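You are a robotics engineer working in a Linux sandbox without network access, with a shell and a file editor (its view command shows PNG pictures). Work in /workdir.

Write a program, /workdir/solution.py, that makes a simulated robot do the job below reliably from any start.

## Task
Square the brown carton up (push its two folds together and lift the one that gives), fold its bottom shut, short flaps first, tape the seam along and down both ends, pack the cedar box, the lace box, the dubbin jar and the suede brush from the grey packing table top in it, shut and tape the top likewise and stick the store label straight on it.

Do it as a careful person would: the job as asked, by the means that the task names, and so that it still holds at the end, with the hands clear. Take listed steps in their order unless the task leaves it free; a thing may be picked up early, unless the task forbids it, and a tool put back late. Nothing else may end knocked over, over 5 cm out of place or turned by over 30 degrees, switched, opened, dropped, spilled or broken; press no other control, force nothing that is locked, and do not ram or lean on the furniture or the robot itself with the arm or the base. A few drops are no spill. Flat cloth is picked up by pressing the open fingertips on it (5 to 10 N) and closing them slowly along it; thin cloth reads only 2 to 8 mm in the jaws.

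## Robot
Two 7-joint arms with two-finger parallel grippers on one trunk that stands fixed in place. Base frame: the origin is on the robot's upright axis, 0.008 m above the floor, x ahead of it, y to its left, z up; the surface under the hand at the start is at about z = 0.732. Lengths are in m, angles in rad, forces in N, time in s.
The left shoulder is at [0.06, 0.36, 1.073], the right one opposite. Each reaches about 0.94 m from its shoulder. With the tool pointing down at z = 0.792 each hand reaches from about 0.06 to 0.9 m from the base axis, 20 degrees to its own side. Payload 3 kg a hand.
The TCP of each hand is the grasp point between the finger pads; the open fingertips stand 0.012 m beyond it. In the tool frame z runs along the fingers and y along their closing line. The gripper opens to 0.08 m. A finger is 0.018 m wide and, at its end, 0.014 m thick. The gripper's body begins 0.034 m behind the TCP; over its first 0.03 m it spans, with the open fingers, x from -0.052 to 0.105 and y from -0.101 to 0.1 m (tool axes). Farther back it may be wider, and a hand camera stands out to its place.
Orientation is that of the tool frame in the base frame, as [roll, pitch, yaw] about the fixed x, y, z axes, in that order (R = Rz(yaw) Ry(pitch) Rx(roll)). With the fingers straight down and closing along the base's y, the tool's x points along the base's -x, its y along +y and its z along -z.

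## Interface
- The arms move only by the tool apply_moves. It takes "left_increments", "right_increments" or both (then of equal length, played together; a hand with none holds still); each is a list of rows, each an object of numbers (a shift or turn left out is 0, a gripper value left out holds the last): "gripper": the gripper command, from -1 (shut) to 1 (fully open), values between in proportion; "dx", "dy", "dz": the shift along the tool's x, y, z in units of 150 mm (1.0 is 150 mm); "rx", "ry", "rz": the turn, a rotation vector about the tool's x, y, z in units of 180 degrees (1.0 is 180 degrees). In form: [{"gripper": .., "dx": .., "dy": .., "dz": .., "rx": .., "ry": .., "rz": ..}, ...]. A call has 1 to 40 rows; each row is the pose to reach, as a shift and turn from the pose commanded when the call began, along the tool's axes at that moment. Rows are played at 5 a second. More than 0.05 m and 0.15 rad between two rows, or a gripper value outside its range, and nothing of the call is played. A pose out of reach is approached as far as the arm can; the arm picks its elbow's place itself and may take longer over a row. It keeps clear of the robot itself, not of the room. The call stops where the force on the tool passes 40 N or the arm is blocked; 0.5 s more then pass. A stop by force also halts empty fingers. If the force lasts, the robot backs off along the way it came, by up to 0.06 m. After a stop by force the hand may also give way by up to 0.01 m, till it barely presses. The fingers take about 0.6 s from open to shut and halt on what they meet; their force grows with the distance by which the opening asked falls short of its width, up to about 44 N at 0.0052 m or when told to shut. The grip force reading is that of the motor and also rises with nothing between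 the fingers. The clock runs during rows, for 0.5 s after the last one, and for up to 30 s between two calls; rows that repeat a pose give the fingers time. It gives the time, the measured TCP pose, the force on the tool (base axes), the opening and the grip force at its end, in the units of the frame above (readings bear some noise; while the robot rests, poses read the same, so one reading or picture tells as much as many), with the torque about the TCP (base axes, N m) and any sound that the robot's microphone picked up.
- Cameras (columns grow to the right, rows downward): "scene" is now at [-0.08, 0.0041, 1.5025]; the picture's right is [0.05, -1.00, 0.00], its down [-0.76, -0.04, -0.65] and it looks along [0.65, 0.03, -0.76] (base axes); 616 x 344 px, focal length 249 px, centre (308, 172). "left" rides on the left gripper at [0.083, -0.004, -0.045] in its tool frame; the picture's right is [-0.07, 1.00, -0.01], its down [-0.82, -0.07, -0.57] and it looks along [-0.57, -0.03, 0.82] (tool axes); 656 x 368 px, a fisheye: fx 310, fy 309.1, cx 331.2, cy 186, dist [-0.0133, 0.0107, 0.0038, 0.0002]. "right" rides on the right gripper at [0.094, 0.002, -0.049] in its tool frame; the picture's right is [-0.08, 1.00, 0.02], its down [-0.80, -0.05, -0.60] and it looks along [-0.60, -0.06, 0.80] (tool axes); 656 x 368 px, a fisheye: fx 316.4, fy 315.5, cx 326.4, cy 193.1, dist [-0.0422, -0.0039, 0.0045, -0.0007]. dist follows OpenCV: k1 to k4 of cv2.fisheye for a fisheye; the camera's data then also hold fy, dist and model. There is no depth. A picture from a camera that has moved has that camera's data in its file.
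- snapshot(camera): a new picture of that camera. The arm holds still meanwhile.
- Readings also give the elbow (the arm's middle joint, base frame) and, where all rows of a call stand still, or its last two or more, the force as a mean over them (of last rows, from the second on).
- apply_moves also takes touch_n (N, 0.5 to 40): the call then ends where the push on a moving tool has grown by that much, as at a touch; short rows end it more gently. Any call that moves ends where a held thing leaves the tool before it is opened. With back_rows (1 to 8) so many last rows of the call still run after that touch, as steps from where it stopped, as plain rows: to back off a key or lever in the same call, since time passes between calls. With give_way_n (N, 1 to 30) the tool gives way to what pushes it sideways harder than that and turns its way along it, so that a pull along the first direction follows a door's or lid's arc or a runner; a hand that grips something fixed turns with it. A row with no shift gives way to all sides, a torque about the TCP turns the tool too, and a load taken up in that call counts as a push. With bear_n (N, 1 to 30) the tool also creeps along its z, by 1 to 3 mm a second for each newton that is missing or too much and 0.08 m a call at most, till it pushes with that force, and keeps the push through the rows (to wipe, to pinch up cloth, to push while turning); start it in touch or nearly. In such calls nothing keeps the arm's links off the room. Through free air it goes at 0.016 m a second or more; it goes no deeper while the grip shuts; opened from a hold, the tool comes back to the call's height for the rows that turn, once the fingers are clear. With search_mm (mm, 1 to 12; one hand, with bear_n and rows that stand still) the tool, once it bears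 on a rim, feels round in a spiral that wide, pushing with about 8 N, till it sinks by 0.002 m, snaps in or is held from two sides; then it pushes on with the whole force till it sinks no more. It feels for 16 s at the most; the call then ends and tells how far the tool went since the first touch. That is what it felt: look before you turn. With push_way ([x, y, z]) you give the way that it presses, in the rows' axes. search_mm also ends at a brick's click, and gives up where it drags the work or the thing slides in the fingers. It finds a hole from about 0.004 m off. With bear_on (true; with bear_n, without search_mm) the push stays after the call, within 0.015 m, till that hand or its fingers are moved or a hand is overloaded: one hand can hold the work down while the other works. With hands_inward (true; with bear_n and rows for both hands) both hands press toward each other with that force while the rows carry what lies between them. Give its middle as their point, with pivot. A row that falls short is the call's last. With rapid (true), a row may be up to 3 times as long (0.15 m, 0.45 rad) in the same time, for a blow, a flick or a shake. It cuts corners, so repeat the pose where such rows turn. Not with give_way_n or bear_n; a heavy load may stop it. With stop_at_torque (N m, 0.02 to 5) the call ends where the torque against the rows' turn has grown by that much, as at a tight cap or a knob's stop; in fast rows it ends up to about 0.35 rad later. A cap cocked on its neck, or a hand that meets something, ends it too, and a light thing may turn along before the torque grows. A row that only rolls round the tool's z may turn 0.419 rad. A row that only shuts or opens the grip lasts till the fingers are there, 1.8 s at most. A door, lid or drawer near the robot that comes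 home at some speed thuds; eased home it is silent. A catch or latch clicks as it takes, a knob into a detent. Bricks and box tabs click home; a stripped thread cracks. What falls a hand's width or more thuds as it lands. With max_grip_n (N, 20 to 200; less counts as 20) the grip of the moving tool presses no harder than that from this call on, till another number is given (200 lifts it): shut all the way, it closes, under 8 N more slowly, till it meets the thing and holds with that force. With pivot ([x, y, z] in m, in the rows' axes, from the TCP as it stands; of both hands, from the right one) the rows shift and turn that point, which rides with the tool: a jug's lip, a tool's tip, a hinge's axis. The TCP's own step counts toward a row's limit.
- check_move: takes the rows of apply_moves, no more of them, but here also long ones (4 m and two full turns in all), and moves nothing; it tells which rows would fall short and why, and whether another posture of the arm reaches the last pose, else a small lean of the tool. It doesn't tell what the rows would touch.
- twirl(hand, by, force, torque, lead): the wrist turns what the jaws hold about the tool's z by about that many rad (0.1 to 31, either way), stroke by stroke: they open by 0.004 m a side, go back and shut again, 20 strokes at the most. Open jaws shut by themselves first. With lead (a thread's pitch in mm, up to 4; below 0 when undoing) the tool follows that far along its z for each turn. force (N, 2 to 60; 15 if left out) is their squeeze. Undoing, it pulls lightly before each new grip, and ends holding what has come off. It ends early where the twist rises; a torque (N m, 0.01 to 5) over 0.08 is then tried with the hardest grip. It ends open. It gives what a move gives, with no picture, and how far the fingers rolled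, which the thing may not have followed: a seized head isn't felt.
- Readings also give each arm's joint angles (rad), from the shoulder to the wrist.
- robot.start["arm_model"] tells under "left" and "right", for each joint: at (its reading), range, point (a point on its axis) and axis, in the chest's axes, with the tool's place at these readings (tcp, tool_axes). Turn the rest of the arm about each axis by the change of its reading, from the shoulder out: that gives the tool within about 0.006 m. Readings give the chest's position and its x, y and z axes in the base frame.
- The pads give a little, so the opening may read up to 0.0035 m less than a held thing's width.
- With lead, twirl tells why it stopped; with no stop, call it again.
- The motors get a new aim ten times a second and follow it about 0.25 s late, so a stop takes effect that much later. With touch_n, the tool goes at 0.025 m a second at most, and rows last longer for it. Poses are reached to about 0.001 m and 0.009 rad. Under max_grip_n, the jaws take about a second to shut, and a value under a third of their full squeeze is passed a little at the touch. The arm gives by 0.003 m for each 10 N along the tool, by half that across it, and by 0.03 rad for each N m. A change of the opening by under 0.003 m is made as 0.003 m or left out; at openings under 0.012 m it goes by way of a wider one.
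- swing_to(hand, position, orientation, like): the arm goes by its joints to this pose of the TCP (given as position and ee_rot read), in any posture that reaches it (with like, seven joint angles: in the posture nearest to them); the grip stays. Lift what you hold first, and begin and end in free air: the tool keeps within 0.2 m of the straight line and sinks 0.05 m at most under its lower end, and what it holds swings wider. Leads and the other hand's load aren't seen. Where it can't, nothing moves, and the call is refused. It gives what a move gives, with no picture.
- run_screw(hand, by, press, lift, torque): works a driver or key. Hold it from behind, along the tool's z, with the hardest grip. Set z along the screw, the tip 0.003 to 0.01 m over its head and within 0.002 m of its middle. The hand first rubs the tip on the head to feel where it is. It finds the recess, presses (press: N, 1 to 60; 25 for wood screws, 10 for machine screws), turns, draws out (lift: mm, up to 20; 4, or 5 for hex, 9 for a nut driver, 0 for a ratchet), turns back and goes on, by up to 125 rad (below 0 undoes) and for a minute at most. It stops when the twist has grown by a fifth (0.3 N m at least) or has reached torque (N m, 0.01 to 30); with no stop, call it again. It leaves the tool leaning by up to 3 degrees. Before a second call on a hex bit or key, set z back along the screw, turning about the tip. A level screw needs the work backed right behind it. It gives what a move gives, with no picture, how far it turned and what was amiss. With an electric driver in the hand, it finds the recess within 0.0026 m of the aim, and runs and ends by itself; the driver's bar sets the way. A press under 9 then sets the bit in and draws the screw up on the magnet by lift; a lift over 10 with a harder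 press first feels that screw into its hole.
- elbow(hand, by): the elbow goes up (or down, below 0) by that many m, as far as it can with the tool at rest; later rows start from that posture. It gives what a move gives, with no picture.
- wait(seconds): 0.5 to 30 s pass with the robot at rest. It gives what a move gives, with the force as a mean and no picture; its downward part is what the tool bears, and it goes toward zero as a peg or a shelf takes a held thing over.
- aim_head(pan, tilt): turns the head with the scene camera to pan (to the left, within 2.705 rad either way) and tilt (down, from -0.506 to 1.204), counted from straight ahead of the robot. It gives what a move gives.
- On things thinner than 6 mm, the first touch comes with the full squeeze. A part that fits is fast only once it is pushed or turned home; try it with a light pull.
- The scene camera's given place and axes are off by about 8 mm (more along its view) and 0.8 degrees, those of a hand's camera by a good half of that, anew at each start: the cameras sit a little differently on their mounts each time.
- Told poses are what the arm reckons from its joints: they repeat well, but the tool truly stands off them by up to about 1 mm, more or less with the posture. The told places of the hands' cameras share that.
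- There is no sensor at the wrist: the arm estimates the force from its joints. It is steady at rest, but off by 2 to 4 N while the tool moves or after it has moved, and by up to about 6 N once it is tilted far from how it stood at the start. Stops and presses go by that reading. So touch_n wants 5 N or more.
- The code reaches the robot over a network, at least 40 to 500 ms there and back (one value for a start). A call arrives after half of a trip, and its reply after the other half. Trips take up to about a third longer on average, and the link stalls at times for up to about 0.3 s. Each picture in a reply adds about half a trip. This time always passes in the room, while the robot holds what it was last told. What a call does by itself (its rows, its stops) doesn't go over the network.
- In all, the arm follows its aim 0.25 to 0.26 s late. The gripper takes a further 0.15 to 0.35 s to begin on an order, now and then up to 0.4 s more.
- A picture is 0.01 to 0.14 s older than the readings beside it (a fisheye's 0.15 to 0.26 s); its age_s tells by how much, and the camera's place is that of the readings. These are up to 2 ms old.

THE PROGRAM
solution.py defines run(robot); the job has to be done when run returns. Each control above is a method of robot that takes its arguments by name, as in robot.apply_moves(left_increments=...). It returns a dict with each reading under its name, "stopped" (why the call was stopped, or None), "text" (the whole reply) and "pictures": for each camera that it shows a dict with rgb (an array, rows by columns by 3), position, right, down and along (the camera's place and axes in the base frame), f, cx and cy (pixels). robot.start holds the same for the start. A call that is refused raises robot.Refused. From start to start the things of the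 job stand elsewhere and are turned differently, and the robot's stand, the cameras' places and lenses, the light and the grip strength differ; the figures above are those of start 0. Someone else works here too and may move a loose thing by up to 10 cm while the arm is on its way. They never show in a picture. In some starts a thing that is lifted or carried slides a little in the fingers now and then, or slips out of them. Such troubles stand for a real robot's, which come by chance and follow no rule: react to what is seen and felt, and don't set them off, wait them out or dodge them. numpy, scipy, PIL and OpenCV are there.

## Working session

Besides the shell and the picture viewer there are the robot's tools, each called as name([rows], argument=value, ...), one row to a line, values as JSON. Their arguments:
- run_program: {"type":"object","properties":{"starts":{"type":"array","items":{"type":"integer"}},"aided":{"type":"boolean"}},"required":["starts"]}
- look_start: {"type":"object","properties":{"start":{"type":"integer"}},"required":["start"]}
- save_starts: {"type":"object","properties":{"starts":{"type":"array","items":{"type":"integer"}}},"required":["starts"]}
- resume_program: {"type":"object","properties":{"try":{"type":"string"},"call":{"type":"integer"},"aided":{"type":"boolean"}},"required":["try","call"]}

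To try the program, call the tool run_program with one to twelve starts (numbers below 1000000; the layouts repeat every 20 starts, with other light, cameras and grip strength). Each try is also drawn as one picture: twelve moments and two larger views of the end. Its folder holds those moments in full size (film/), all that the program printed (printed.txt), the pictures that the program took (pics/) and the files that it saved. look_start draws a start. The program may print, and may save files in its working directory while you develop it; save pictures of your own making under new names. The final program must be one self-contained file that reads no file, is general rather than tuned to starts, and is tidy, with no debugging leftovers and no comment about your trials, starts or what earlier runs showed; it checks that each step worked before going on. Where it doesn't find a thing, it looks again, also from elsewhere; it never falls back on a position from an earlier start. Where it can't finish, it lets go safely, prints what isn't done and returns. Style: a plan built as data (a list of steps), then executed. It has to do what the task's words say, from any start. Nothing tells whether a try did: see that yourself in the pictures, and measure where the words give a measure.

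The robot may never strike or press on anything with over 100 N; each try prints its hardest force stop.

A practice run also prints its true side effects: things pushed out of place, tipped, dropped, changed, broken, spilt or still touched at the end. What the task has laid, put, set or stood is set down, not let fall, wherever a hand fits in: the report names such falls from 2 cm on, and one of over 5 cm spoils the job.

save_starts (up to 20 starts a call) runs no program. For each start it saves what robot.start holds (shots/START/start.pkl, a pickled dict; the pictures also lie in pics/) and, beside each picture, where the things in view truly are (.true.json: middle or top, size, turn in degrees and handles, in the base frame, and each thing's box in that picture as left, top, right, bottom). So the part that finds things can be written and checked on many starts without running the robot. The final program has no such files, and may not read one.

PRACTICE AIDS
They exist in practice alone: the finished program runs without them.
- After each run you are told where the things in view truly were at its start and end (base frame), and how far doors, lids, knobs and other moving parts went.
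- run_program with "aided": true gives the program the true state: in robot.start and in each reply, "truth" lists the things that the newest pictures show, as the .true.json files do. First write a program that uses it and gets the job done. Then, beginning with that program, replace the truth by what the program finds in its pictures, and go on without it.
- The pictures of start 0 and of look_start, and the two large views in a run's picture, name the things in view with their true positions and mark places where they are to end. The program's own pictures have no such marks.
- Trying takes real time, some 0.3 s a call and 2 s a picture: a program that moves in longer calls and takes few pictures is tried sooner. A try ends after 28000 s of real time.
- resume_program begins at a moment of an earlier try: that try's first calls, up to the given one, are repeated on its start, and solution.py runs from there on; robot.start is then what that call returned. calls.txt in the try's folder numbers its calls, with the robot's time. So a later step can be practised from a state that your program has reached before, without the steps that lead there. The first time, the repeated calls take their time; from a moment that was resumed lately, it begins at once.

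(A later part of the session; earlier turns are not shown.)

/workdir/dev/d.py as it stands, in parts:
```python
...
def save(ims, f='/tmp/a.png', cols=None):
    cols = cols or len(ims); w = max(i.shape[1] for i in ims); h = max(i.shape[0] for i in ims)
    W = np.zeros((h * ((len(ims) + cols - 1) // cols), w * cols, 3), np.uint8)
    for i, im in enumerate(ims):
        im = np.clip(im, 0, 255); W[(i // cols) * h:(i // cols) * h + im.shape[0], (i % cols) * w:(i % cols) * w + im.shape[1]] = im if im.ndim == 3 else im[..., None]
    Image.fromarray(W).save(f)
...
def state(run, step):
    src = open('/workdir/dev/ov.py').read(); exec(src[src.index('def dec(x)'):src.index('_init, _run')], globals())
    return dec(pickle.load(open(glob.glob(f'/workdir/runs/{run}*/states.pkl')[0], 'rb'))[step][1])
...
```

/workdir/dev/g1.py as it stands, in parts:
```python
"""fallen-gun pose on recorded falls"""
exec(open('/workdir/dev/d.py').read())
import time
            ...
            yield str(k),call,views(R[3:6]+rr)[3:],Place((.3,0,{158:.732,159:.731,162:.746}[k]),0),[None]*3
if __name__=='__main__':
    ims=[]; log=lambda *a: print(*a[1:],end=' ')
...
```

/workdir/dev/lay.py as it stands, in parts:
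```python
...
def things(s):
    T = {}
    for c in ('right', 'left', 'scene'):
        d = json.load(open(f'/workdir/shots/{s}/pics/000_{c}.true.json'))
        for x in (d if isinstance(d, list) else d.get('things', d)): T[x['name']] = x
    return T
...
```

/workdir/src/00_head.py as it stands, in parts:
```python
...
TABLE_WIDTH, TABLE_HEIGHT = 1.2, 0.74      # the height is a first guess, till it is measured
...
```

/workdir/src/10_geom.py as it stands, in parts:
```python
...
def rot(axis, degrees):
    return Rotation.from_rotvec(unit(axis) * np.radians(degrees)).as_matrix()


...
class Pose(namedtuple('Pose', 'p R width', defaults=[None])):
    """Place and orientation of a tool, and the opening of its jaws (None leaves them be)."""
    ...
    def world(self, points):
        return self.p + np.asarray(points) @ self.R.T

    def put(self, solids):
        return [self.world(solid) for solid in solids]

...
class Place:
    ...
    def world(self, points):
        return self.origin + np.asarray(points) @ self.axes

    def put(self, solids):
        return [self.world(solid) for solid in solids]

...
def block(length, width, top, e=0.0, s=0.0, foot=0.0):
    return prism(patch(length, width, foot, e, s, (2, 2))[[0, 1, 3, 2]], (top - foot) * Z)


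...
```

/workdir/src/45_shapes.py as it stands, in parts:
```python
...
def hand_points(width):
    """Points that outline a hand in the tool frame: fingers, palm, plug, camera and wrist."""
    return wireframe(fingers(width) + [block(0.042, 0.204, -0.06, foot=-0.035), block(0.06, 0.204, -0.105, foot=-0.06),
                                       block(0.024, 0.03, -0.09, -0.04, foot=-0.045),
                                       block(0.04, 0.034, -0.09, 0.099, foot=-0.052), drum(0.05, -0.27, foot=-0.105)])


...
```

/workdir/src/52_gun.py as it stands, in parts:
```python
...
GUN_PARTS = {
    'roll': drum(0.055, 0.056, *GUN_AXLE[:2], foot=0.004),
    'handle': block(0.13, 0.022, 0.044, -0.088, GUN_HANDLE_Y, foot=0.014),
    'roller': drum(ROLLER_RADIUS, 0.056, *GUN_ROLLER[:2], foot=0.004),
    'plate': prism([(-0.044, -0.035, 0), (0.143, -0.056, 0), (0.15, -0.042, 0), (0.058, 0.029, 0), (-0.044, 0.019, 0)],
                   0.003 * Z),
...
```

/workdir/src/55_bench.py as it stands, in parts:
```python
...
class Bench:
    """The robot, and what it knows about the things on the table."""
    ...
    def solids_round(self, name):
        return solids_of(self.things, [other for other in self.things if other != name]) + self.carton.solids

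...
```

```bash
cd /workdir && cat dev/d.py | head -60; sed -n 1,135p src/50_layout.py
```

```text
"""offline access to src + recordings"""
import glob, pickle, sys, os, shutil
from PIL import Image
exec(''.join(open(f).read() for f in sorted(glob.glob('/workdir/src/[0-7]*.py'))))
np.set_printoptions(precision=4, suppress=True, linewidth=200)
def keep():
    for f in glob.glob('/workdir/runs/*/rec.pkl'):
        shutil.move(f, '/workdir/data/' + f.split('/')[-2] + '.pkl')
def recs(name):
    keep(); R = pickle.load(open(sorted(glob.glob(f'/workdir/data/{name}*.pkl'))[0], 'rb'))
    for r in R:
        if 'pic' in r: r['pic']['rgb'] = cv2.imdecode(r['pic']['rgb'], 1)
    return R
def save(ims, f='/tmp/a.png', cols=None):
    cols = cols or len(ims); w = max(i.shape[1] for i in ims); h = max(i.shape[0] for i in ims)
    W = np.zeros((h * ((len(ims) + cols - 1) // cols), w * cols, 3), np.uint8)
    for i, im in enumerate(ims):
        im = np.clip(im, 0, 255); W[(i // cols) * h:(i // cols) * h + im.shape[0], (i % cols) * w:(i % cols) * w + im.shape[1]] = im if im.ndim == 3 else im[..., None]
    Image.fromarray(W).save(f)
import json
def shot(k):
    S = pickle.load(open(f'/workdir/shots/{k}/start.pkl', 'rb')); T = {}
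    for c in ('right', 'left', 'scene'):
        d = json.load(open(f'/workdir/shots/{k}/pics/000_{c}.true.json'))
        for x in (d if isinstance(d, list) else d.get('things', d)): T[x['name']] = x
    return [dict(tag='park', cam=c, pic=S['pictures'][c], truth=T, tool=None if c == 'scene' else (np.array(S[c + '_position']), Rotation.from_euler('xyz', S[c + '_ee_rot']).as_matrix(), 0.08)) for c in ('left', 'right', 'scene')]
def views(R):
    E = {c: Camera(np.array([.003, .005]) * (1 + (c == 'scene'))) for c in ('left', 'right', 'scene')}
    V = [View(E[r['cam']], r['pic'], r['tool'] and Pose(*r['tool'])) for r in R]
    for v, r in zip(V, R): v.name = r['cam']; v.raw = r['pic']['rgb'].astype(np.float32)
    return V
def alltruth(R): return {k: v for r in R for k, v in r['truth'].items()}
def true_flat(T):
    zt = T['red tape gun']['foot_top_z'][0]
    l, k = np.array(T['brown carton left wall']['centre']), np.array(T['brown carton back wall']['centre']); u = unit((k - l) * [1, 1, 0]); c = l + 0.11 * u; c[2] = zt
    return Place(c, heading(u))
def draw(v, solids, screens=(), im=None, sc=2, col=(0,255,255)):
    if im is None: im=cv2.resize(v.raw,None,fx=sc,fy=sc,interpolation=cv2.INTER_CUBIC).clip(0,255).astype(np.uint8)
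    a,b,sh=edge_samples(solids,0.006); C=np.vstack([s.reshape(-1,3) for s in solids]); P=C[a]+sh*(C[b]-C[a]); ch,n=outline(v,solids,P,C[b]-C[a])
    for p in (v.pixels(P[ch])+.5)*sc-.5: cv2.circle(im,tuple(int(round(x)) for x in p),1,col,-1)
    return im
def load(k, run='068'):
    R = recs(f'0??_start{k}'); V = views(R); o, yaw, E = pickle.load(open('/workdir/data/cal.pkl', 'rb'))[k]; T = alltruth(R)
    for v in V[:3]: v.camera.error = E[v.name]
    return R, V, T
def ortho(v, P):
    px = v.pixels(P).astype(np.float32); return cv2.remap(v.raw, px[..., 0], px[..., 1], cv2.INTER_CUBIC).clip(0, 255)
def tplace(x, turn=0): return Place([*x['centre'][:2], x['foot_top_z'][0]], x['yaw'] + turn)
def grid(im, n):
    im = im.copy(); im[::n] = im[::n] * 0.6 + [0, 100, 100]; im[:, ::n] = im[:, ::n] * 0.6 + [0, 100, 100]; return im
def state(run, step):
    src = open('/workdir/dev/ov.py').read(); exec(src[src.index('def dec(x)'):src.index('_init, _run')], globals())
    return dec(pickle.load(open(glob.glob(f'/workdir/runs/{run}*/states.pkl')[0], 'rb'))[step][1])
def vs(run, R):
    S = state(run, 'end'); V = [View(S['cameras'][r['cam']], r['pic'], r['tool'] and Pose(*r['tool'])) for r in R]
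    for v, r in zip(V, R): v.name = r['cam']; v.raw = r['pic']['rgb'].astype(np.float32)
    return V
def log(*a): print(*a)
def frecs(folder):
    """records from a run's pics folder"""
# ---------------------------------------------------------------- making room

SHOULDER = {hand: np.array([0.06, 0.36 * SIDE[hand], 1.073]) for hand in HANDS}
ARM_FOLDED, ARM_STRETCHED = 0.22, 0.712      # from the shoulder to the wrist
CROSSWISE = -90                               # turn of the lying and of the newly stood carton from the work place


def slack(hand, points, directions):
    """How much an arm has to spare, folding or stretching, with its TCP at the points, pointing those ways."""
    arm = points - 0.207 * directions - SHOULDER[hand]
    axial = (arm * directions).sum(-1)
    length = np.hypot(axial, np.sqrt((arm ** 2).sum(-1) - axial ** 2) - 0.088)
    return np.min(np.minimum(length - ARM_FOLDED, ARM_STRETCHED - length))


def within_reach(hand, pose):
    """A pose in free air, shifted toward the shoulder or away from it as far as the arm needs."""
    inward = unit((SHOULDER[hand] - pose.p) * [1, 1, 0])
    shifts = sorted(np.arange(-0.3, 0.3, 0.005), key=abs)
    return max((pose.moved(shift * inward) for shift in shifts),
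               key=lambda pose: min(slack(hand, pose.p, pose.R[:, 2]), 0.01))


def slack_at(place, poses):
    """The least slack of {hand: poses} that are given about the origin and carried out at that place."""
    return min(slack(hand, place.world([pose.p for pose in path]),
                     np.array([pose.R[:, 2] for pose in path]) @ place.axes)
               for hand, path in poses.items())


def ease(hand, pose, solids):
    """The least margin that a pose leaves: to the solids, to the arm's reach and to the stops of the wrist."""
    twist = np.degrees(tip_and_twist(hand, pose.R)[2])
    from_middle = abs(twist - heading(pose.p - SHOULDER[hand]) - 180 + 45 * SIDE[hand])
    from_stop = min(160 - from_middle, abs(wrap(twist - WRIST_STOP[hand])))
    return min(clearance(pose.world(hand_points(pose.width)), solids),
               slack(hand, pose.p, pose.R[:, 2]), from_stop / 1000)


def underside(*clouds):
    """Of many points, the lowest over each small square of the table."""
    points = np.vstack(clouds)
    points = points[np.argsort(points[:, 2])]
    return points[np.unique(np.rint(points[:, :2] / 0.015), axis=0, return_index=True)[1]]


def swept(poses):
    return [pose.world(hand_points(pose.width or 0)) for path in poses.values() for pose in path]


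def on_table(table, points):
    """How far points lie inside the table's front and side edges."""
    local = table.local(points)
    return np.minimum(local[..., 0], TABLE_WIDTH / 2 - np.abs(local[..., 1]))


def lack(margin, wanted):
    return (np.maximum(wanted - np.asarray(margin), 0) / 0.01) ** 2


def lying_place(work):
    """Where the squared carton is laid down, far enough out for the right hand to get in front of it."""
    return work.shifted(0.02, turn=CROSSWISE)


def squaring_needs():
    """The poses that squaring up takes, and the room, about the flat carton."""
    pairs = [prising(ORIGIN, 2, -0.02), prising(ORIGIN, 2, 0.012), prising(ORIGIN, 45, 0),
             *(overbending(ORIGIN, *stage) for stage in OVERBENDING[::2])]
    poses = dict(zip(HANDS, zip(*pairs)))
    return poses, underside(patch(FLAT_LENGTH, TUBE_LENGTH, 0, count=(13, 9)), *swept(poses))


@functools.lru_cache(None)
def working_needs():
    """The poses that all later steps take, and the room, about the work place."""
    rim, tube = ORIGIN.shifted(z=RIM_UPRIGHT), lying_place(ORIGIN)
    pairs = [clamping(ORIGIN, angle, below, squeeze, 0)
             for below, angles in ((0.025, range(0, 91, 15)), (0.088, range(90, 181, 15)))
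             for angle in angles for squeeze in (0, -0.015)]
    pairs += [overbending(tube.shifted(0.035), *EASING[-1]), overbending(tube.shifted(0.015), *EASING[-1]),
              spreading(rim, 105)]
    pairs += [tuple(on_long_flap(rim, hand, -80) for hand in HANDS)]
    pairs += [on_top_short_flaps(rim, angle, 0.02) for angle in (0, 119)]
    guns = [taping(ORIGIN.shifted(z=height + BOARD), *stage) for height in (RIM_ON_FLAPS, RIM_UPRIGHT)
            for stage in ((0.14, -0.055, 88), (0.14, 0.03, 88), (0.1, 0.155, 88),
                          (-0.135, 0.012, 40), (-0.138, -0.05, 18))]
    left, right = zip(*pairs)
    poses = {'left': left, 'right': [*right, *guns, upending(tube, 0.14, 0, 0), upending(tube, 0.14, 90, 0.02)]}
    gun = wireframe(KINDS['tape gun'].solids)
    cartons = [wireframe(Carton(tube, 'lying', 66).solids),
               wireframe(Carton(ORIGIN, 'upright', 90, (-105, 0, -105, 0)).solids),
               *(ring(radius, 0, count=32) for radius in np.arange(0.01, 0.17, 0.03))]
    return poses, underside(*swept(poses), *(gun_in_hand(pose, GUN_SEAT, gun) for pose in guns), *cartons)


def sliding_path(start, goal, count=7):
    """The flat carton on its way; it gets clear of its neighbours before most of the turn."""
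    return [start.toward(goal, min(1.5 * share, 1), share ** 1.5) for share in np.linspace(0, 1, count)]


def sliding_hold(path):
    """Where on the flat carton (e, s, turn) the fingertips can best follow it along that path."""
    middle = path[0].toward(path[-1], 0.5)
    turn = heading(middle.origin) / 2 - middle.yaw

    def merit(hold):
        tips = np.abs([pose.p[:2] for pose in sliding(ORIGIN, hold, 0)])
        on_sheet = np.min([FLAT_LENGTH / 2 - 0.022, TUBE_LENGTH / 2 - 0.022] - tips)
        reach = min(slack(hand, pose.p, -Z) for place in path for hand, pose in zip(HANDS, sliding(place, hold, 0.05)))
        return 10 * min(on_sheet, 0) + min(reach, 0.03) - 0.05 * np.hypot(*hold[:2])

    return max(itertools.product(np.arange(-0.1, 0.11, 0.02), np.arange(-0.1, 0.11, 0.02), [turn]), key=merit)


def solids_of(things, names):
    return [solid for name in names for solid in things[name].put(KINDS[name].solids)]


def in_the_way(things, name, room):
    return clearance(room, solids_of(things, [name])) < 0.015


def cheapest(places, first_costs, further_cost):
    """The place of the least whole cost; the further cost is worked out only where it can matter."""
    best, least = None, np.inf
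    for k in np.argsort(first_costs)[:600]:
        if first_costs[k] >= least:
            break
        cost = first_costs[k] + further_cost(places[k])
        if cost < least:
            best, least = places[k], cost
    return best
```

```bash
cd /workdir && cat src/55_bench.py; sed -n 1,75p src/30_poses.py
```

```text
# ---------------------------------------------------------------- the robot at the table

def lookout(hand, forward=0.0, inward=0.0):
    return Pose(np.array([0.38 + forward, (0.47 - inward) * SIDE[hand], 1.15]), upright(180), JAW_LIMIT)


def watching(hand, place):
    """A hand above and beside a place, with its camera turned on it."""
    outward = SIDE[hand] * Y
    return within_reach(hand, Pose(place(z=0.33) + 0.23 * outward, leaning(-outward, 10, outward), JAW_LIMIT))


class Bench:
    """The robot, and what it knows about the things on the table."""

    def __init__(self, robot):
        self.arms = Arms(robot)
        self.cameras = {'left': Camera((0.003, 0.005)), 'right': Camera((0.003, 0.005)), 'scene': Camera((0.006, 0.01))}
        self.things = {}       # the place of each thing
        self.bites = itertools.cycle((-0.0008, -0.002, 0.0006))      # heights to try at the fold that gives
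        self.carton = self.work = self.squaring = self.label_pinch = self.label_spot = None
        self.gun_place = None      # where the tape gun is to go back to

    def look(self, *names):
        views = []
        for name in names or self.cameras:
            picture = self.arms.call('snapshot', camera=name)['pictures'][name]
            tool = self.arms.pose(name).jaws(self.arms.width(name)) if name in HANDS else None
            views.append(View(self.cameras[name], picture, tool))
        return views

    def watch(self, place, hands=HANDS):
        self.arms.go({hand: [watching(hand, place)] for hand in hands}, hold=1)
        views = self.look(*hands, 'scene')
        for hand in hands:
            self.arms.straighten(hand)
        return views

    def overviews(self, hands=HANDS):
        """Views of the whole table, from one standpoint after another."""
        for forward, inward in ((0, 0), (0.2, 0.1), (0.12, 0.27)):
            self.arms.go({hand: [lookout(hand, forward, inward)] for hand in hands}, hold=1)
            yield self.look(*hands, 'scene')

    def rise(self, *hands, height=0.29, **options):
        """Take hands straight up, clear of all that is on the table."""
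        height += self.things['table'].origin[2] if 'table' in self.things else TABLE_HEIGHT
        low = {hand: height - self.arms.aim[hand].p[2] for hand in hands if self.arms.aim[hand].p[2] < height}
        if low:
            self.arms.go({hand: [within_reach(hand, self.arms.aim[hand].moved(share * up * Z)) for share in (0.5, 1)]
                          for hand, up in low.items()}, **options)
            self.arms.settle(*low)

    def descend(self, hand, pose, hold=1):
        """Take a hand across at its present height, and then straight down to a pose."""
        above = within_reach(hand, pose.moved(max(0, self.arms.aim[hand].p[2] - pose.p[2]) * Z))
        self.arms.move(hand, above, pose, hold=hold)

    def park(self, hand):
        """Take an empty hand to its own side, and the arm into an easy posture."""
        if not self.arms.holds[hand]:
            try:
                self.arms.move(hand, lookout(hand))
            finally:
                self.arms.repose(hand, (0, 0, 0, 2.3, 0, 0.9, 0))

    def solids_round(self, name):
        return solids_of(self.things, [other for other in self.things if other != name]) + self.carton.solids

    def find_fixture(self, name, first_views, around, reach):
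        for views in itertools.chain([first_views], self.overviews()):
            place = find(name, views, around, reach)
            if place:
                return place
        raise Trouble(f'the {name} is nowhere to be seen')

    def find(self, name, views, near=None, **options):
        """Look for a thing near a place or on the whole table, and note where it is."""
        table = self.things['table']
        others = solids_of(self.things, [other for other in self.things if other != name and other not in GOODS])
        others += self.carton.solids + self.carton.place.put([block(LONG, SHORT, RIM_UPRIGHT)])

        def allowed(points):
            in_reach = np.linalg.norm(points - SHOULDER['left' if name in GOODS else 'right'], axis=-1) < 1.0
            vacant = clearance(points[..., None, :] + 0.004 * Z, others) > 0.005
            return in_reach & vacant & (on_table(table, points) > 0)

        around, reach = (near, (0.13, 0.13)) if near else (table.shifted(0.28), (0.28, TABLE_WIDTH / 2))
        place = find(name, views, around, reach, allowed, **options)
        if place:
            self.things[name] = place
        return place

    def seek(self, name, hands):
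        """Look for a thing all over the table, and make sure of it from close by. Tells whether it is there."""
        self.rise(*hands)
        known = dict(self.things)
        round_carton = (self.watch(self.carton.place.shifted(e, 0.06), hands) for e in (0.18, -0.15) if name in GOODS)
        for views in itertools.chain(self.overviews(hands), round_carton):
            place = self.find(name, views)
            for view in self.watch(place, hands)[:-1] if place else ():
                seen = self.find(name, [view], near=place)
                if seen and first_hit(self.carton.solids, view.position, seen(z=0.03)) > 1:
                    return True
            self.things.update(known)
        return False

    def find_again(self, hand, name, near):
        expect(self.find(name, self.look(hand), near) or self.seek(name, [hand]), f'the {name} is nowhere to be seen')

    def hover(self, hand, name, hold, heights):
        """Bring a hand down toward the pose hold(place) at a thing, and find the thing anew from each height."""
        self.rise(hand)
        for _ in range(5):
            for height in heights:
                expected = self.things[name]
                self.descend(hand, within_reach(hand, hold(expected).moved(height * Z).jaws(JAW_LIMIT)))
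                place = self.find(name, self.look(hand), near=expected)
                if not (place and place.near(expected, 0.02, 15)):
                    break
            else:
                return place
            self.rise(hand)
            self.find_again(hand, name, expected)
        raise Trouble(f'the {name} does not stay where it is seen')

    def see_carton(self, *guesses, hands=HANDS):
        """Measure the carton. Each guess tells how it may have changed since it was last seen."""
        guesses = [self.carton._replace(**changes) for changes in guesses or [{}]]
        for views in itertools.chain([self.watch(guesses[0].place, hands)], self.overviews(hands)):
            fits = [fit_carton(views, guess) for guess in guesses]
            if max(fit.agreement for fit in fits) < 0.7:
                fits += [fit_carton(views, relocated(views, guess)) for guess in guesses]
            best = max(fits, key=lambda fit: fit.agreement)
            self.fits = fits  # DEV
            if best.agreement > 0.55:
                self.carton = best.values
                return self.carton
        raise Trouble('the carton does not look as it should')


# ---------------------------------------------------------------- where the hands go

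TIP = 0.011      # from the TCP to the fingertips


def fingertip(point, R, width, edge=0, side=0.0):
    """The pose that puts the fingertips on a point: edge 1 is their camera side, -1 the other."""
    return Pose(point - R @ [0.009 * edge, side, TIP], R, width)


def sliding(flat, hold, up):
    """Both hands side by side on the flat carton."""
    line = flat.shifted(*hold[:2], turn=hold[2])
    return tuple(fingertip(line(0, 0.1 * side, FLAT_THICKNESS + up), pointing(-Z, side * line.s), 0)
                 for side in (1, -1))


def at_folds(flat, a, b, tilt_a, tilt_b):
    """Both hands against the folds of the lying carton, which are at a and b (along, up)."""
    return tuple(fingertip(flat(along - FLAT_LENGTH / 2, 0, up), leaning(inward, tilt, -inward), 0, edge=-1)
                 for (along, up), tilt, inward in ((a, tilt_a, flat.e), (b, tilt_b, -flat.e)))


def prising(flat, angle, squeeze, up=0.0, bite=0.0):
    """The folds pushed together and the right one lifted, till the walls stand at that angle.

    The fingertips' edges have to meet the folds level with the creases, or the carton locks; bite raises the right one.
    """
    return at_folds(flat, (squeeze / 2, up + BOARD + 0.001),
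                    (LONG + SHORT * cos(angle) - squeeze / 2, up + BOARD + 0.0013 + SHORT * sin(angle) + bite), 7, 12)


def overbending(flat, angle, slope, tilt_a, tilt_b, squeeze, lift):
    """The open carton between the hands, with the line between its folds rising at that slope."""
    diagonal = np.array([LONG + SHORT * cos(angle), SHORT * sin(angle)])
    rocked = max(heading(diagonal) - slope, 0)
    a = np.array([LONG - LONG * cos(rocked), LONG * sin(rocked) + lift + BOARD])
    b = a + (np.linalg.norm(diagonal) - squeeze) * np.array([cos(slope), sin(slope)])
    return at_folds(flat, a, b, tilt_a, tilt_b)


# Angle between the walls, slope between the folds, lean of each hand, squeeze and lift.
OVERBENDING = ((55, 12, 12, 12, 0.003, 0.004), (70, 5, 18, 14, 0.002, 0.006), (90, 0, 25, 16, 0.001, 0.008),
               (108, 0, 31, 16, 0, 0.008), (126, 0, 40, 16, 0, 0.008))
CARRYING = (115, 0, 33, 16, 0, 0.05)
EASING = ((115, 0, 33, 16, 0, 0.015), (115, 12, 38, 12, 0, 0.004), (105, 18, 36, 12, 0, 0.002),
          (95, 22, 32, 12, 0, 0.002), (85, 25, 27, 12, 0, 0.002), (75, 27, 21, 12, 0, 0.002))


def upending(tube, height, angle, lift, width=0):
    """The right hand on the upper bottom flap of the lying tube, which is tipped up by that angle."""
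    turn = rot(-tube.e, angle)
    middle = tube(0, 0, TUBE_LENGTH / 2 * sin(angle) + (height / 2 + 0.002) * cos(angle) + lift)
    return Pose(middle + turn @ (-(TUBE_LENGTH / 2 - 0.02) * tube.s + height / 2 * Z),
                turn @ pointing(tube.s, tube.e), width)


def on_flap(crease, inward, angle, radius, off):
    """A point off the outer face of a flap that is folded inward by that angle."""
    return crease + radius * (sin(angle) * inward + cos(angle) * Z) + off * (sin(angle) * Z - cos(angle) * inward)


def on_bottom_short_flaps(rim, angle, off=0.0, up=0.0):
    """Both hands on the short flaps of the carton that stands crosswise, leaning out past its upright long flaps."""
    return tuple(Pose(on_flap(rim(end * LONG / 2, -0.008, up - BOARD), -end * rim.e, angle, 0.042, 0.0175 + off),
                      leaning(-end * rim.e, 42, -rim.s), 0) for end in (-1, 1))


def on_top_short_flaps(rim, angle, off=0.0, up=0.0):
    """The left hand on the far short flap and the right on the near one, equally far from the creases."""
    poses = []
    for end, tilt in ((1, 10), (-1, 40)):
        inward = -end * rim.e
        R = leaning(inward, tilt, end * rim.s)
        bulk = 0.014 * abs((cos(angle) * inward - sin(angle) * Z) @ R[:, 1])
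```

```bash
cd /workdir && sed -n '/^def dragging_hold/,/^def choose_parking/p' src/50_layout.py | head -50; grep -n 'def dragging' -A4 src/30_poses.py; grep -n 'def hand_points' -B8 -A14 src/*.py | cut -c1-170; sed -n '/^def holding_gun/,/^def at_handle_end/p' src/30_poses.py; grep -n '^GUN\|^HIGH_GUN\|^ROLLER' src/*.py; grep -n "def leaning" -A6 src/10_geom.py; grep -n "'leaflet'\|store box'" src/45_shapes.py | cut -c1-200
```

```text
def dragging_hold(hand, top, solids):
    """How a hand is turned to drag a thing by its top: as upright as leaves it room."""
    outward = unit((top.origin - SHOULDER[hand]) * [1, 1, 0])
    holds = [max((rot(np.cross(outward, Z), lean) @ upright(top.yaw + turn) for turn in range(0, 360, 10)),
                 key=lambda R: ease(hand, dragging(top, R), solids)) for lean in (0, 15, -15, 30, -30)]
    return max(holds, key=lambda R: min(ease(hand, dragging(top, R), solids), 0.008))


def choose_drag(hand, top, shape, solids, will_do):
    """The least shift that will do by which a thing of that shape can be dragged, and how the hand is turned."""
    R = dragging_hold(hand, top, solids)
    pose, gap = dragging(top, R), min(clearance(shape, solids) - 0.002, 0.008)
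    for length, way in itertools.product(np.arange(0.02, 0.3, 0.01), range(0, 360, 15)):
        path = np.linspace(length * top.shifted(turn=way).e, 0, 5)
        if (all(clearance(shape + shift, solids) >= gap for shift in path)
                and all(ease(hand, pose.moved(shift), solids) > 0 for shift in path) and will_do(path[0])):
            return path[0], R
    return None


179:def dragging(top, R):
180-    """A hand turned by R, with its shut fingertips on a place on top of a thing."""
181-    pose = fingertip(top.origin, R, 0)
182-    return pose.moved((top.origin[2] - pose.world(corners_of(fingers(0)))[:, 2].min()) * Z)
183-
src/45_shapes.py-4-    """The two fingers in the tool frame."""
src/45_shapes.py-5-    inner, half = width / 2 - margin, 0.0095 + margin
src/45_shapes.py-6-    section = [(inner, TIP + margin), (inner + 0.014 + 2 * margin, TIP + margin),
src/45_shapes.py-7-               (inner + 0.024 + 2 * margin, -0.036), (inner, -0.036)]
src/45_shapes.py-8-    return [prism([(-half, side * y, z) for y, z in section], (2 * half, 0, 0)) for side in (1, -1)]
src/45_shapes.py-9-
src/45_shapes.py-10-
src/45_shapes.py-11-@functools.lru_cache(None)
src/45_shapes.py:12:def hand_points(width):
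src/45_shapes.py-13-    """Points that outline a hand in the tool frame: fingers, palm, plug, camera and wrist."""
src/45_shapes.py-14-    return wireframe(fingers(width) + [block(0.042, 0.204, -0.06, foot=-0.035), block(0.06, 0.204, -0.105, foot=-0.06),
src/45_shapes.py-15-                                       block(0.024, 0.03, -0.09, -0.04, foot=-0.045),
src/45_shapes.py-16-                                       block(0.04, 0.034, -0.09, 0.099, foot=-0.052), drum(0.05, -0.27, foot=-0.105)])
src/45_shapes.py-17-
src/45_shapes.py-18-
src/45_shapes.py-19-def carton_panels(angle, lower, upper):
src/45_shapes.py-20-    """Walls and flaps about the carton's middle, with the long walls along x and the creases between them along z.
src/45_shapes.py-21-
src/45_shapes.py-22-    angle is that between the walls. lower and upper tell how far the flaps are folded in, in the order -y, +x, +y, -x.
src/45_shapes.py-23-    """
src/45_shapes.py-24-    slant = SHORT / 2 * np.array([cos(angle), sin(angle), 0])
src/45_shapes.py-25-    corners = [-LONG / 2 * X - slant, LONG / 2 * X - slant, LONG / 2 * X + slant, -LONG / 2 * X + slant]
src/45_shapes.py-26-    panels = []
def holding_gun(origin, axes, seat=GUN_SEAT):
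    return Pose(origin + axes @ [seat[0], GUN_HANDLE_Y, seat[1]], axes @ pointing(-Z, -X))


def gun_in_hand(hand, seat, points):
    """Where points of the gun are, with the hand at that pose."""
    grip = holding_gun(0, np.eye(3), seat)
    return hand.world((points - grip.p) @ grip.R)


def rearing_gun(place, share, seat=GUN_SEAT):
    """The gun part of the way from lying at a place to hanging nose down.

    Its nose stays just over the table meanwhile: held out level, its weight would twist it in the fingers.
    """
    axes = rot(Z, place.yaw * (1 - share)) @ rot(Y, 75 * share) @ rot(X, 90 * share ** 1.5)
    pose = holding_gun(0, axes, seat)
    lowest = (corners_of(KINDS['tape gun'].solids) @ axes[2]).min()
    into_reach = np.clip(0.55 - place.origin[0], -0.15, 0.06) * share
    return Pose(place(seat[0] + into_reach, GUN_HANDLE_Y, pose.p[2] - lowest + 0.003 * (share > 0)), pose.R)


def at_handle_end(place, side, lean, e=0.0, up=0.0):
src/00_head.py:41:GUN_WIDTH, ROLLER_RADIUS = 0.058, 0.0125
src/00_head.py:42:GUN_HANDLE_Y, GUN_ROLLER = -0.017, np.array([0.141, -0.05, GUN_WIDTH / 2])
src/00_head.py:43:GUN_SEAT = (-0.029, 0.033)           # x and z of the grip on the handle, with a finger against the roll
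src/00_head.py:44:HIGH_GUN_SEAT = (-0.029, 0.042)      # keeps the palm above the label feeder
src/52_gun.py:3:GUN_AXLE = np.array([0.036, 0.009, GUN_WIDTH / 2])
src/52_gun.py:4:GUN_PARTS = {
39:def leaning(toward, degrees, camera):
40-    """Tool orientation with the fingers down and tipped toward a level direction."""
41-    return pointing(toward * sin(degrees) - Z * cos(degrees), camera)
42-
43-
44-def upright(camera_heading):
45-    return pointing(-Z, rot(Z, camera_heading) @ X)
93:    'blue store box': store_box_kind('blue'),
94:    'green store box': store_box_kind('green'),
95:    'leaflet': Kind(
```

```bash
cd /workdir && grep -B8 '^FAIL' runs/116_start163/log.txt | cut -c1-250; echo; grep -B3 '^FAIL Blocked' runs/116_start159/log.txt | cut -c1-190; grep -B3 '^FAIL Blocked' runs/116_start152/log.txt | cut -c1-190;  grep -B3 '^FAIL Blocked' runs/116_start154/log.txt | cut -c1-190; grep -B5 '^FAIL Blocked' runs/116_start158/log.txt | cut -c1-190; sed -n '/^class Arms/,/def shift/p' src/20_arms.py
```

```text
FIND tape gun [ 0.644 -0.102 24.347] [2.63 0.88] [1. 1.]
  #135 t231 L1573 l [0.442 0.157 0.936] F[-2  0 18] w33.8 r* [ 0.609 -0.136  0.885] F[1 0 1] w80.0 
FIND tape gun [ 0.644 -0.101 24.613] [2.65 0.76] [1. 2.]
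  #137 t233 L1574 l [0.442 0.157 0.936] F[-2  1 18] w33.8 r* [ 0.609 -0.136  0.821] F[1 0 1] w49.9 
  #138 t235 L1575 l [0.442 0.157 0.936] F[-2  1 18] w33.8 r* [ 0.609 -0.135  0.786] F[-1  1  3] w49.9 
  #139 t237 L1576 l [0.442 0.157 0.936] F[-1  1 17] w33.8 r* [ 0.608 -0.135  0.786] F[0 0 1] w21.9 
  #140 t238 L1838 l [0.442 0.157 0.936] F[-2  1 18] w33.8 r* [ 0.609 -0.135  0.786] F[0 1 2] w26.9 
  #141 t240 L1839 l [0.442 0.157 0.939] F[0 0 6] w34.5 r* [ 0.622 -0.128  0.785] F[0 1 1] w26.9 stopped in row 7 (right hand): the force on the tool passed its limit at 40 N (the readings are from after the stop); the commanded pose is now the me
FAIL Blocked('stopped in row 7 (right hand): the force on the tool passed its limit at 40 N (the readings are from after the stop); the commanded pose is now the measured one') [2392, 2417, 1839, 372, 367]

REMEDY swing_gun (-1, -35)
  #433 t842 L1899 l [0.38 0.47 1.15] F[0 0 0] w80.0 r* [0.796 0.027 1.051] F[ 0 -2 -2] w54.9 
  #434 t845 L1899 l [0.38 0.47 1.15] F[0 0 0] w80.0 r* [0.819 0.037 0.847] F[ 0 -3  0] w54.9 stopped in row 13 (right hand): the arm was blocked (forearm on something outside); the commanded
FAIL Blocked('stopped in row 13 (right hand): the arm was blocked (forearm on something outside); the commanded pose is now the measured one') [2431, 1948, 1899, 1431, 372, 367]
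--
REMEDY swing_gun (-1, -35)
  #459 t888 L1899 l [0.38 0.47 1.15] F[0 0 0] w80.0 r* [0.796 0.029 1.051] F[ 0 -2  0] w54.9 
  #460 t891 L1899 l [0.38 0.47 1.15] F[0 0 0] w80.0 r* [0.818 0.038 0.841] F[ 1 -2  1] w54.9 stopped in row 13 (right hand): the arm was blocked; the commanded pose is now the measured one
FAIL Blocked('stopped in row 13 (right hand): the arm was blocked; the commanded pose is now the measured one') [2431, 1948, 1899, 1431, 372, 367]
REMEDY stroke ('right', array([-0.013, -0.048,  0.   ]))
  #511 t1243 L1628 l [0.38 0.47 1.15] F[-1  3  0] w80.0 r* [ 0.83  -0.015  1.063] F[ 1  0 -2] w0.0 
  #512 t1246 L1628 l [0.38 0.47 1.15] F[0 1 0] w80.0 r* [ 0.843 -0.     0.845] F[1 1 1] w0.0 stopped in row 13 (right hand): the arm was blocked (forearm on something outside); the commanded
FAIL Blocked('stopped in row 13 (right hand): the arm was blocked (forearm on something outside); the commanded pose is now the measured one') [2431, 1948, 1628, 1431, 372, 367]
--
  #537 t1296 L1628 l [0.38 0.47 1.15] F[0 2 0] w80.0 r* [ 0.842 -0.002  0.845] F[ 1 -1 -1] w0.0 
  #538 t1298 L1629 l [0.38 0.47 1.15] F[-1  2 -2] w80.0 r* [0.845 0.003 0.847] F[ 2  0 -1] w0.0 stopped in row 7 (right hand): the arm was blocked (forearm on something outside); the command
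  #539 t1299 L1630 l [0.379 0.47  1.15 ] F[ 0  2 -2] w80.0 r* [0.854 0.011 0.849] F[0 0 0] w0.0 stopped in row 4 (right hand): the arm was blocked (forearm on something outside); the command
FAIL Blocked('stopped in row 4 (right hand): the arm was blocked (forearm on something outside); the commanded pose is now the measured one') [2431, 1948, 1630, 372, 367]
  #441 t910 L1628 l [0.38 0.47 1.15] F[1 2 0] w79.9 r* [ 0.721 -0.216  0.833] F[1 1 0] w0.0 
  #442 t913 L1629 l [0.38 0.47 1.15] F[1 2 0] w79.9 r* [ 0.721 -0.215  0.808] F[0 0 2] w0.0 stopped in row 10 (right hand): the force on the tool changed by as much as was asked; the command
  #443 t914 L1630 l [0.38 0.47 1.15] F[1 2 0] w79.9 r* [ 0.722 -0.216  0.807] F[-1  0  2] w9.9 stopped in row 4 (right hand): the force on the tool passed its limit at 40 N (the readings are
FAIL Blocked('stopped in row 4 (right hand): the force on the tool passed its limit at 40 N (the readings are from after the stop); the commanded pose is now the measured one') [2431, 1948, 
  #19 t39 L1573 l* [0.613 0.568 0.804] F[ 0  0 -1] w79.9 r [ 0.38  -0.47   1.148] F[0 0 0] w79.9 
FIND lace box [ 0.611  0.561 78.524] [0.79 0.59] [ 1. -0.]
  #21 t41 L1574 l* [0.612 0.569 0.789] F[-1  0  0] w64.0 r [ 0.38  -0.47   1.148] F[0 0 0] w79.9 
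  #22 t43 L1575 l* [0.612 0.569 0.754] F[-1  2  0] w64.0 r [ 0.38  -0.47   1.148] F[0 0 0] w79.9 
  #23 t44 L1576 l* [0.612 0.569 0.753] F[-1 -1  0] w39.4 r [ 0.38  -0.47   1.148] F[ 0  1 -1] w79.9 stopped in row 1 (left hand): the force on the tool passed its limit at 40 N (the readings
FAIL Blocked('stopped in row 1 (left hand): the force on the tool passed its limit at 40 N (the readings are from after the stop); the commanded pose is now the measured one') [2392, 1672, 1
--
  #248 t519 L1909 l [0.38 0.47 1.15] F[-2  1  1] w79.9 r* [0.621 0.007 1.053] F[-1  0 -3] w21.9 
GUN in hand [0.04  0.018 0.146] tilt 79
HANG -15 toward camera; distance 0.153 grip 17.2
  #251 t522 L1911 l [0.38 0.47 1.15] F[-2  1  0] w79.9 r* [0.62  0.007 1.031] F[-1  2 -2] w21.9 stopped in row 10 (right hand): the force on the tool changed by as much as was asked; the com
  #252 t528 L1913 l [0.38 0.47 1.15] F[-2  0  0] w79.9 r* [0.42  0.035 0.884] F[ 0  0 -3] w21.9 stopped in row 25 (right hand): the force on the tool passed its limit at 40 N (the readings a
FAIL Blocked('stopped in row 25 (right hand): the force on the tool passed its limit at 40 N (the readings are from after the stop); the commanded pose is now the measured one') [2431, 1948,
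class Arms:
    """Moves the hands along poses given in the base frame."""

    def __init__(self, robot):
        self.robot = robot
        self.readings = dict(robot.start)
        self.aim = {hand: self.pose(hand) for hand in HANDS}      # what each hand was last told
        self.holds = dict.fromkeys(HANDS)                         # what each hand holds; only release() opens it

    def pose(self, hand):
        R = Rotation.from_euler('xyz', self.readings[hand + '_ee_rot']).as_matrix()
        return Pose(np.array(self.readings[hand + '_position'], float), R)

    def width(self, hand):
        return float(self.readings[hand + '_gripper_width'])

    def force(self, hand):
        return np.array(self.readings[hand + '_ft_force'], float)

    def call(self, control, **arguments):
        try:
            reply = getattr(self.robot, control)(**arguments)
        except self.robot.Refused as refusal:
            raise Blocked(refusal) from None
        self.readings.update(reply)
        return reply

    def rows(self, paths, step, turn):
        """Paths cut into rows of at most that step (m) and turn (rad), in time with each other."""
        rows = {hand: [] for hand in paths}
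        last = {hand: np.r_[self.aim[hand].p, tip_and_twist(hand, self.aim[hand].R)] for hand in paths}
        for poses in zip(*paths.values()):
            goal = {hand: np.r_[pose.p, tip_and_twist(hand, pose.R)] for hand, pose in zip(paths, poses)}
            gaps = [goal[hand] - last[hand] for hand in paths]
            count = max(max(np.linalg.norm(d[:3]) / step, (np.hypot(*d[3:5]) + abs(d[5])) / turn) for d in gaps)
            count = max(1, int(np.ceil(count - 1e-6)))
            for hand, pose in zip(paths, poses):
                for v in np.linspace(last[hand], goal[hand], count + 1)[1:]:
                    rows[hand].append(Pose(v[:3], orientation(v[3:]), pose.width))
            last = goal
        return rows

    def increments(self, rows):
        arguments = {}
        for hand, poses in rows.items():
            start, coded = self.aim[hand], []
            for pose in poses:
                shift = start.R.T @ (pose.p - start.p) / 0.15
                turn = Rotation.from_matrix(start.R.T @ pose.R).as_rotvec() / np.pi
                row = dict(zip(('dx', 'dy', 'dz', 'rx', 'ry', 'rz'), map(float, [*shift, *turn])))
                if pose.width is not None:
                    row['gripper'] = -1.0 if self.holds[hand] else float(np.clip(2 * pose.width / JAW_LIMIT - 1, -1, 1))
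                coded.append(row)
            arguments[hand + '_increments'] = coded
        return arguments

    def go(self, paths, step=0.04, turn=0.14, hold=0, **options):
        """Play {hand: poses}. Returns whether a touch that was asked for ended the move."""
        rows = {hand: poses + poses[-1:] * hold for hand, poses in self.rows(paths, step, turn).items()}
        alarms = 0
        while any(rows.values()):
            count = min(len(list(itertools.takewhile(lambda pose: angle_between(self.aim[hand].R, pose.R) < 2.9,
                                                     poses[:ROW_LIMIT]))) for hand, poses in rows.items())
            reply = self.call('apply_moves', **self.increments({h: r[:count] for h, r in rows.items()}), **options)
            reason = reply['stopped'] or ('out of reach' if 'out of reach' in reply['text'] else None)
            for hand, poses in rows.items():
                self.aim[hand] = self.pose(hand) if reason else poses[count - 1].jaws(None)
            for hand in rows:
                self.check_hold(hand)
            if reason and 'left the tool' in reason and alarms < 3:
                alarms += 1
                row = re.search(r'row (\d+)', reason)
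                count = int(row.group(1)) - 1 if row else count
            elif reason == 'out of reach' and near_miss(reply['text']):
                count = near_miss(reply['text'])
            elif reason and 'touch_n' in options and 'out of reach' not in reason:
                return True
            elif reason:
                raise Blocked(reason)
            rows = {hand: poses[count:] for hand, poses in rows.items()}
        return False

    def move(self, hand, *poses, **options):
        return self.go({hand: poses}, **options)

    def both(self, *pairs, **options):
        """Play (left pose, right pose) pairs."""
        return self.go(dict(zip(HANDS, zip(*pairs))), **options)

    def shift(self, hand, by, width=None, **options):
```

```bash
cd /workdir && cat > dev/g5.py <<'E'
exec(open('/workdir/dev/d.py').read())
def bench_of(run):
    b = Bench.__new__(Bench); b.__dict__.update(state(run, 'end')); return b
def flat_gun(b, x, y, yaw, up=True):
    R = rot(Z, yaw) @ (np.eye(3) if up else rot(X, 180)); return Pose(np.array([x, y, b.things['table'].origin[2] + 0.029]) - R @ [0, 0, 0.029], R)
def top(b, gun=None, hands=(), extra=()):
    im = np.full((400, 440, 3), 255, np.uint8); px = lambda P: np.int32(np.c_[220 - (P[:, 1] - b.work.origin[1] + 0.12) * 480, 330 - (P[:, 0] - b.work.origin[0] + 0.1) * 480])
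    def poly(solids, col):
        for s in solids: cv2.polylines(im, [cv2.convexHull(px(np.reshape(s, (-1, 3))))], True, col, 1, cv2.LINE_AA)
    poly(b.solids_round('tape gun'), (90, 90, 90)); poly([b.things['table'].world(block(0.7, TABLE_WIDTH, 0.01, 0.35))], (0, 0, 0))
    if b.gun_place: poly(b.gun_place.put(list(GUN_PARTS.values())), (255, 190, 190))
    if gun: poly(gun.put(list(GUN_PARTS.values())), (255, 0, 0))
    for h in hands: poly([h.world(hand_points(h.width))], (0, 0, 255))
    poly(extra, (0, 160, 0))
    return im
if __name__ == '__main__':
    ims = []
    for s, g in ((160, (0.769, -0.11, 124)), (161, (0.766, -0.053, 145)), (153, (0.726, -0.028, 128)), (111, (0.787, -0.041, -98)), (159, (0.693, -0.017, -164)), (152, (0.914, -0.024, 164))):
        b = bench_of(f'116_start{s}'); ims.append(top(b, flat_gun(b, *g)))
    save(ims, cols=3)
E
python3 dev/g5.py; sed -n 80,104p src/45_shapes.py
```

```text
def leaflet_marks(up, weight, *lefts):
    return 'tan', weight, lattice(up * cos(63), lefts, up * sin(63))[0]


# How a thing is found and what room it takes: its marks, the grain and the turns of the search for them, the least
# score that counts, its solids, and the tint and the solids (if others) whose outline tells its place exactly.
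Kind = namedtuple('Kind', 'marks cell sweep least solids tint outline', defaults=[None, None])
KINDS = {
    'table': Kind(
        [('edge', 1, table_brim(0)), ('edge', -1, table_brim(0.025)),
         ('paper', 0.5, table_brim(0.025)), ('paper', -0.3, table_brim(-0.03))],
        0.01, 70, 0.6, []),
    'blue store box': store_box_kind('blue'),
    'green store box': store_box_kind('green'),
    'leaflet': Kind(
        [leaflet_marks(0.05, 1, 0.125, 0.1, 0.075, -0.065, -0.1, -0.135),
         leaflet_marks(0.05, -1, 0.18, 0.02, -0.02, -0.18),
         leaflet_marks(0.0, -0.5, 0.1, 0, -0.1), leaflet_marks(0.095, -0.5, 0.15, 0.05, -0.12, -0.15),
         leaflet_marks(0.135, 1, 0.15, 0.05, -0.05), leaflet_marks(0.225, 0.5, 0.15, 0.05, -0.05, -0.15)],
        0.012, 70, 0.35, [prism([(0, -0.21, 0), (0.195, -0.21, 0), (0.136, -0.21, 0.268)], 0.42 * Y)], 'white'),
    'flat carton': Kind(
        [('tan', 1, patch(0.33, 0.21, FLAT_THICKNESS, count=(7, 5))),
         ('tan', -1, border(0.41, 0.29, FLAT_THICKNESS, count=(10, 8)))],
        0.015, 180, 0.5, Carton(ORIGIN, 'lying', FLAT_ANGLE).solids, 'tan'),
```

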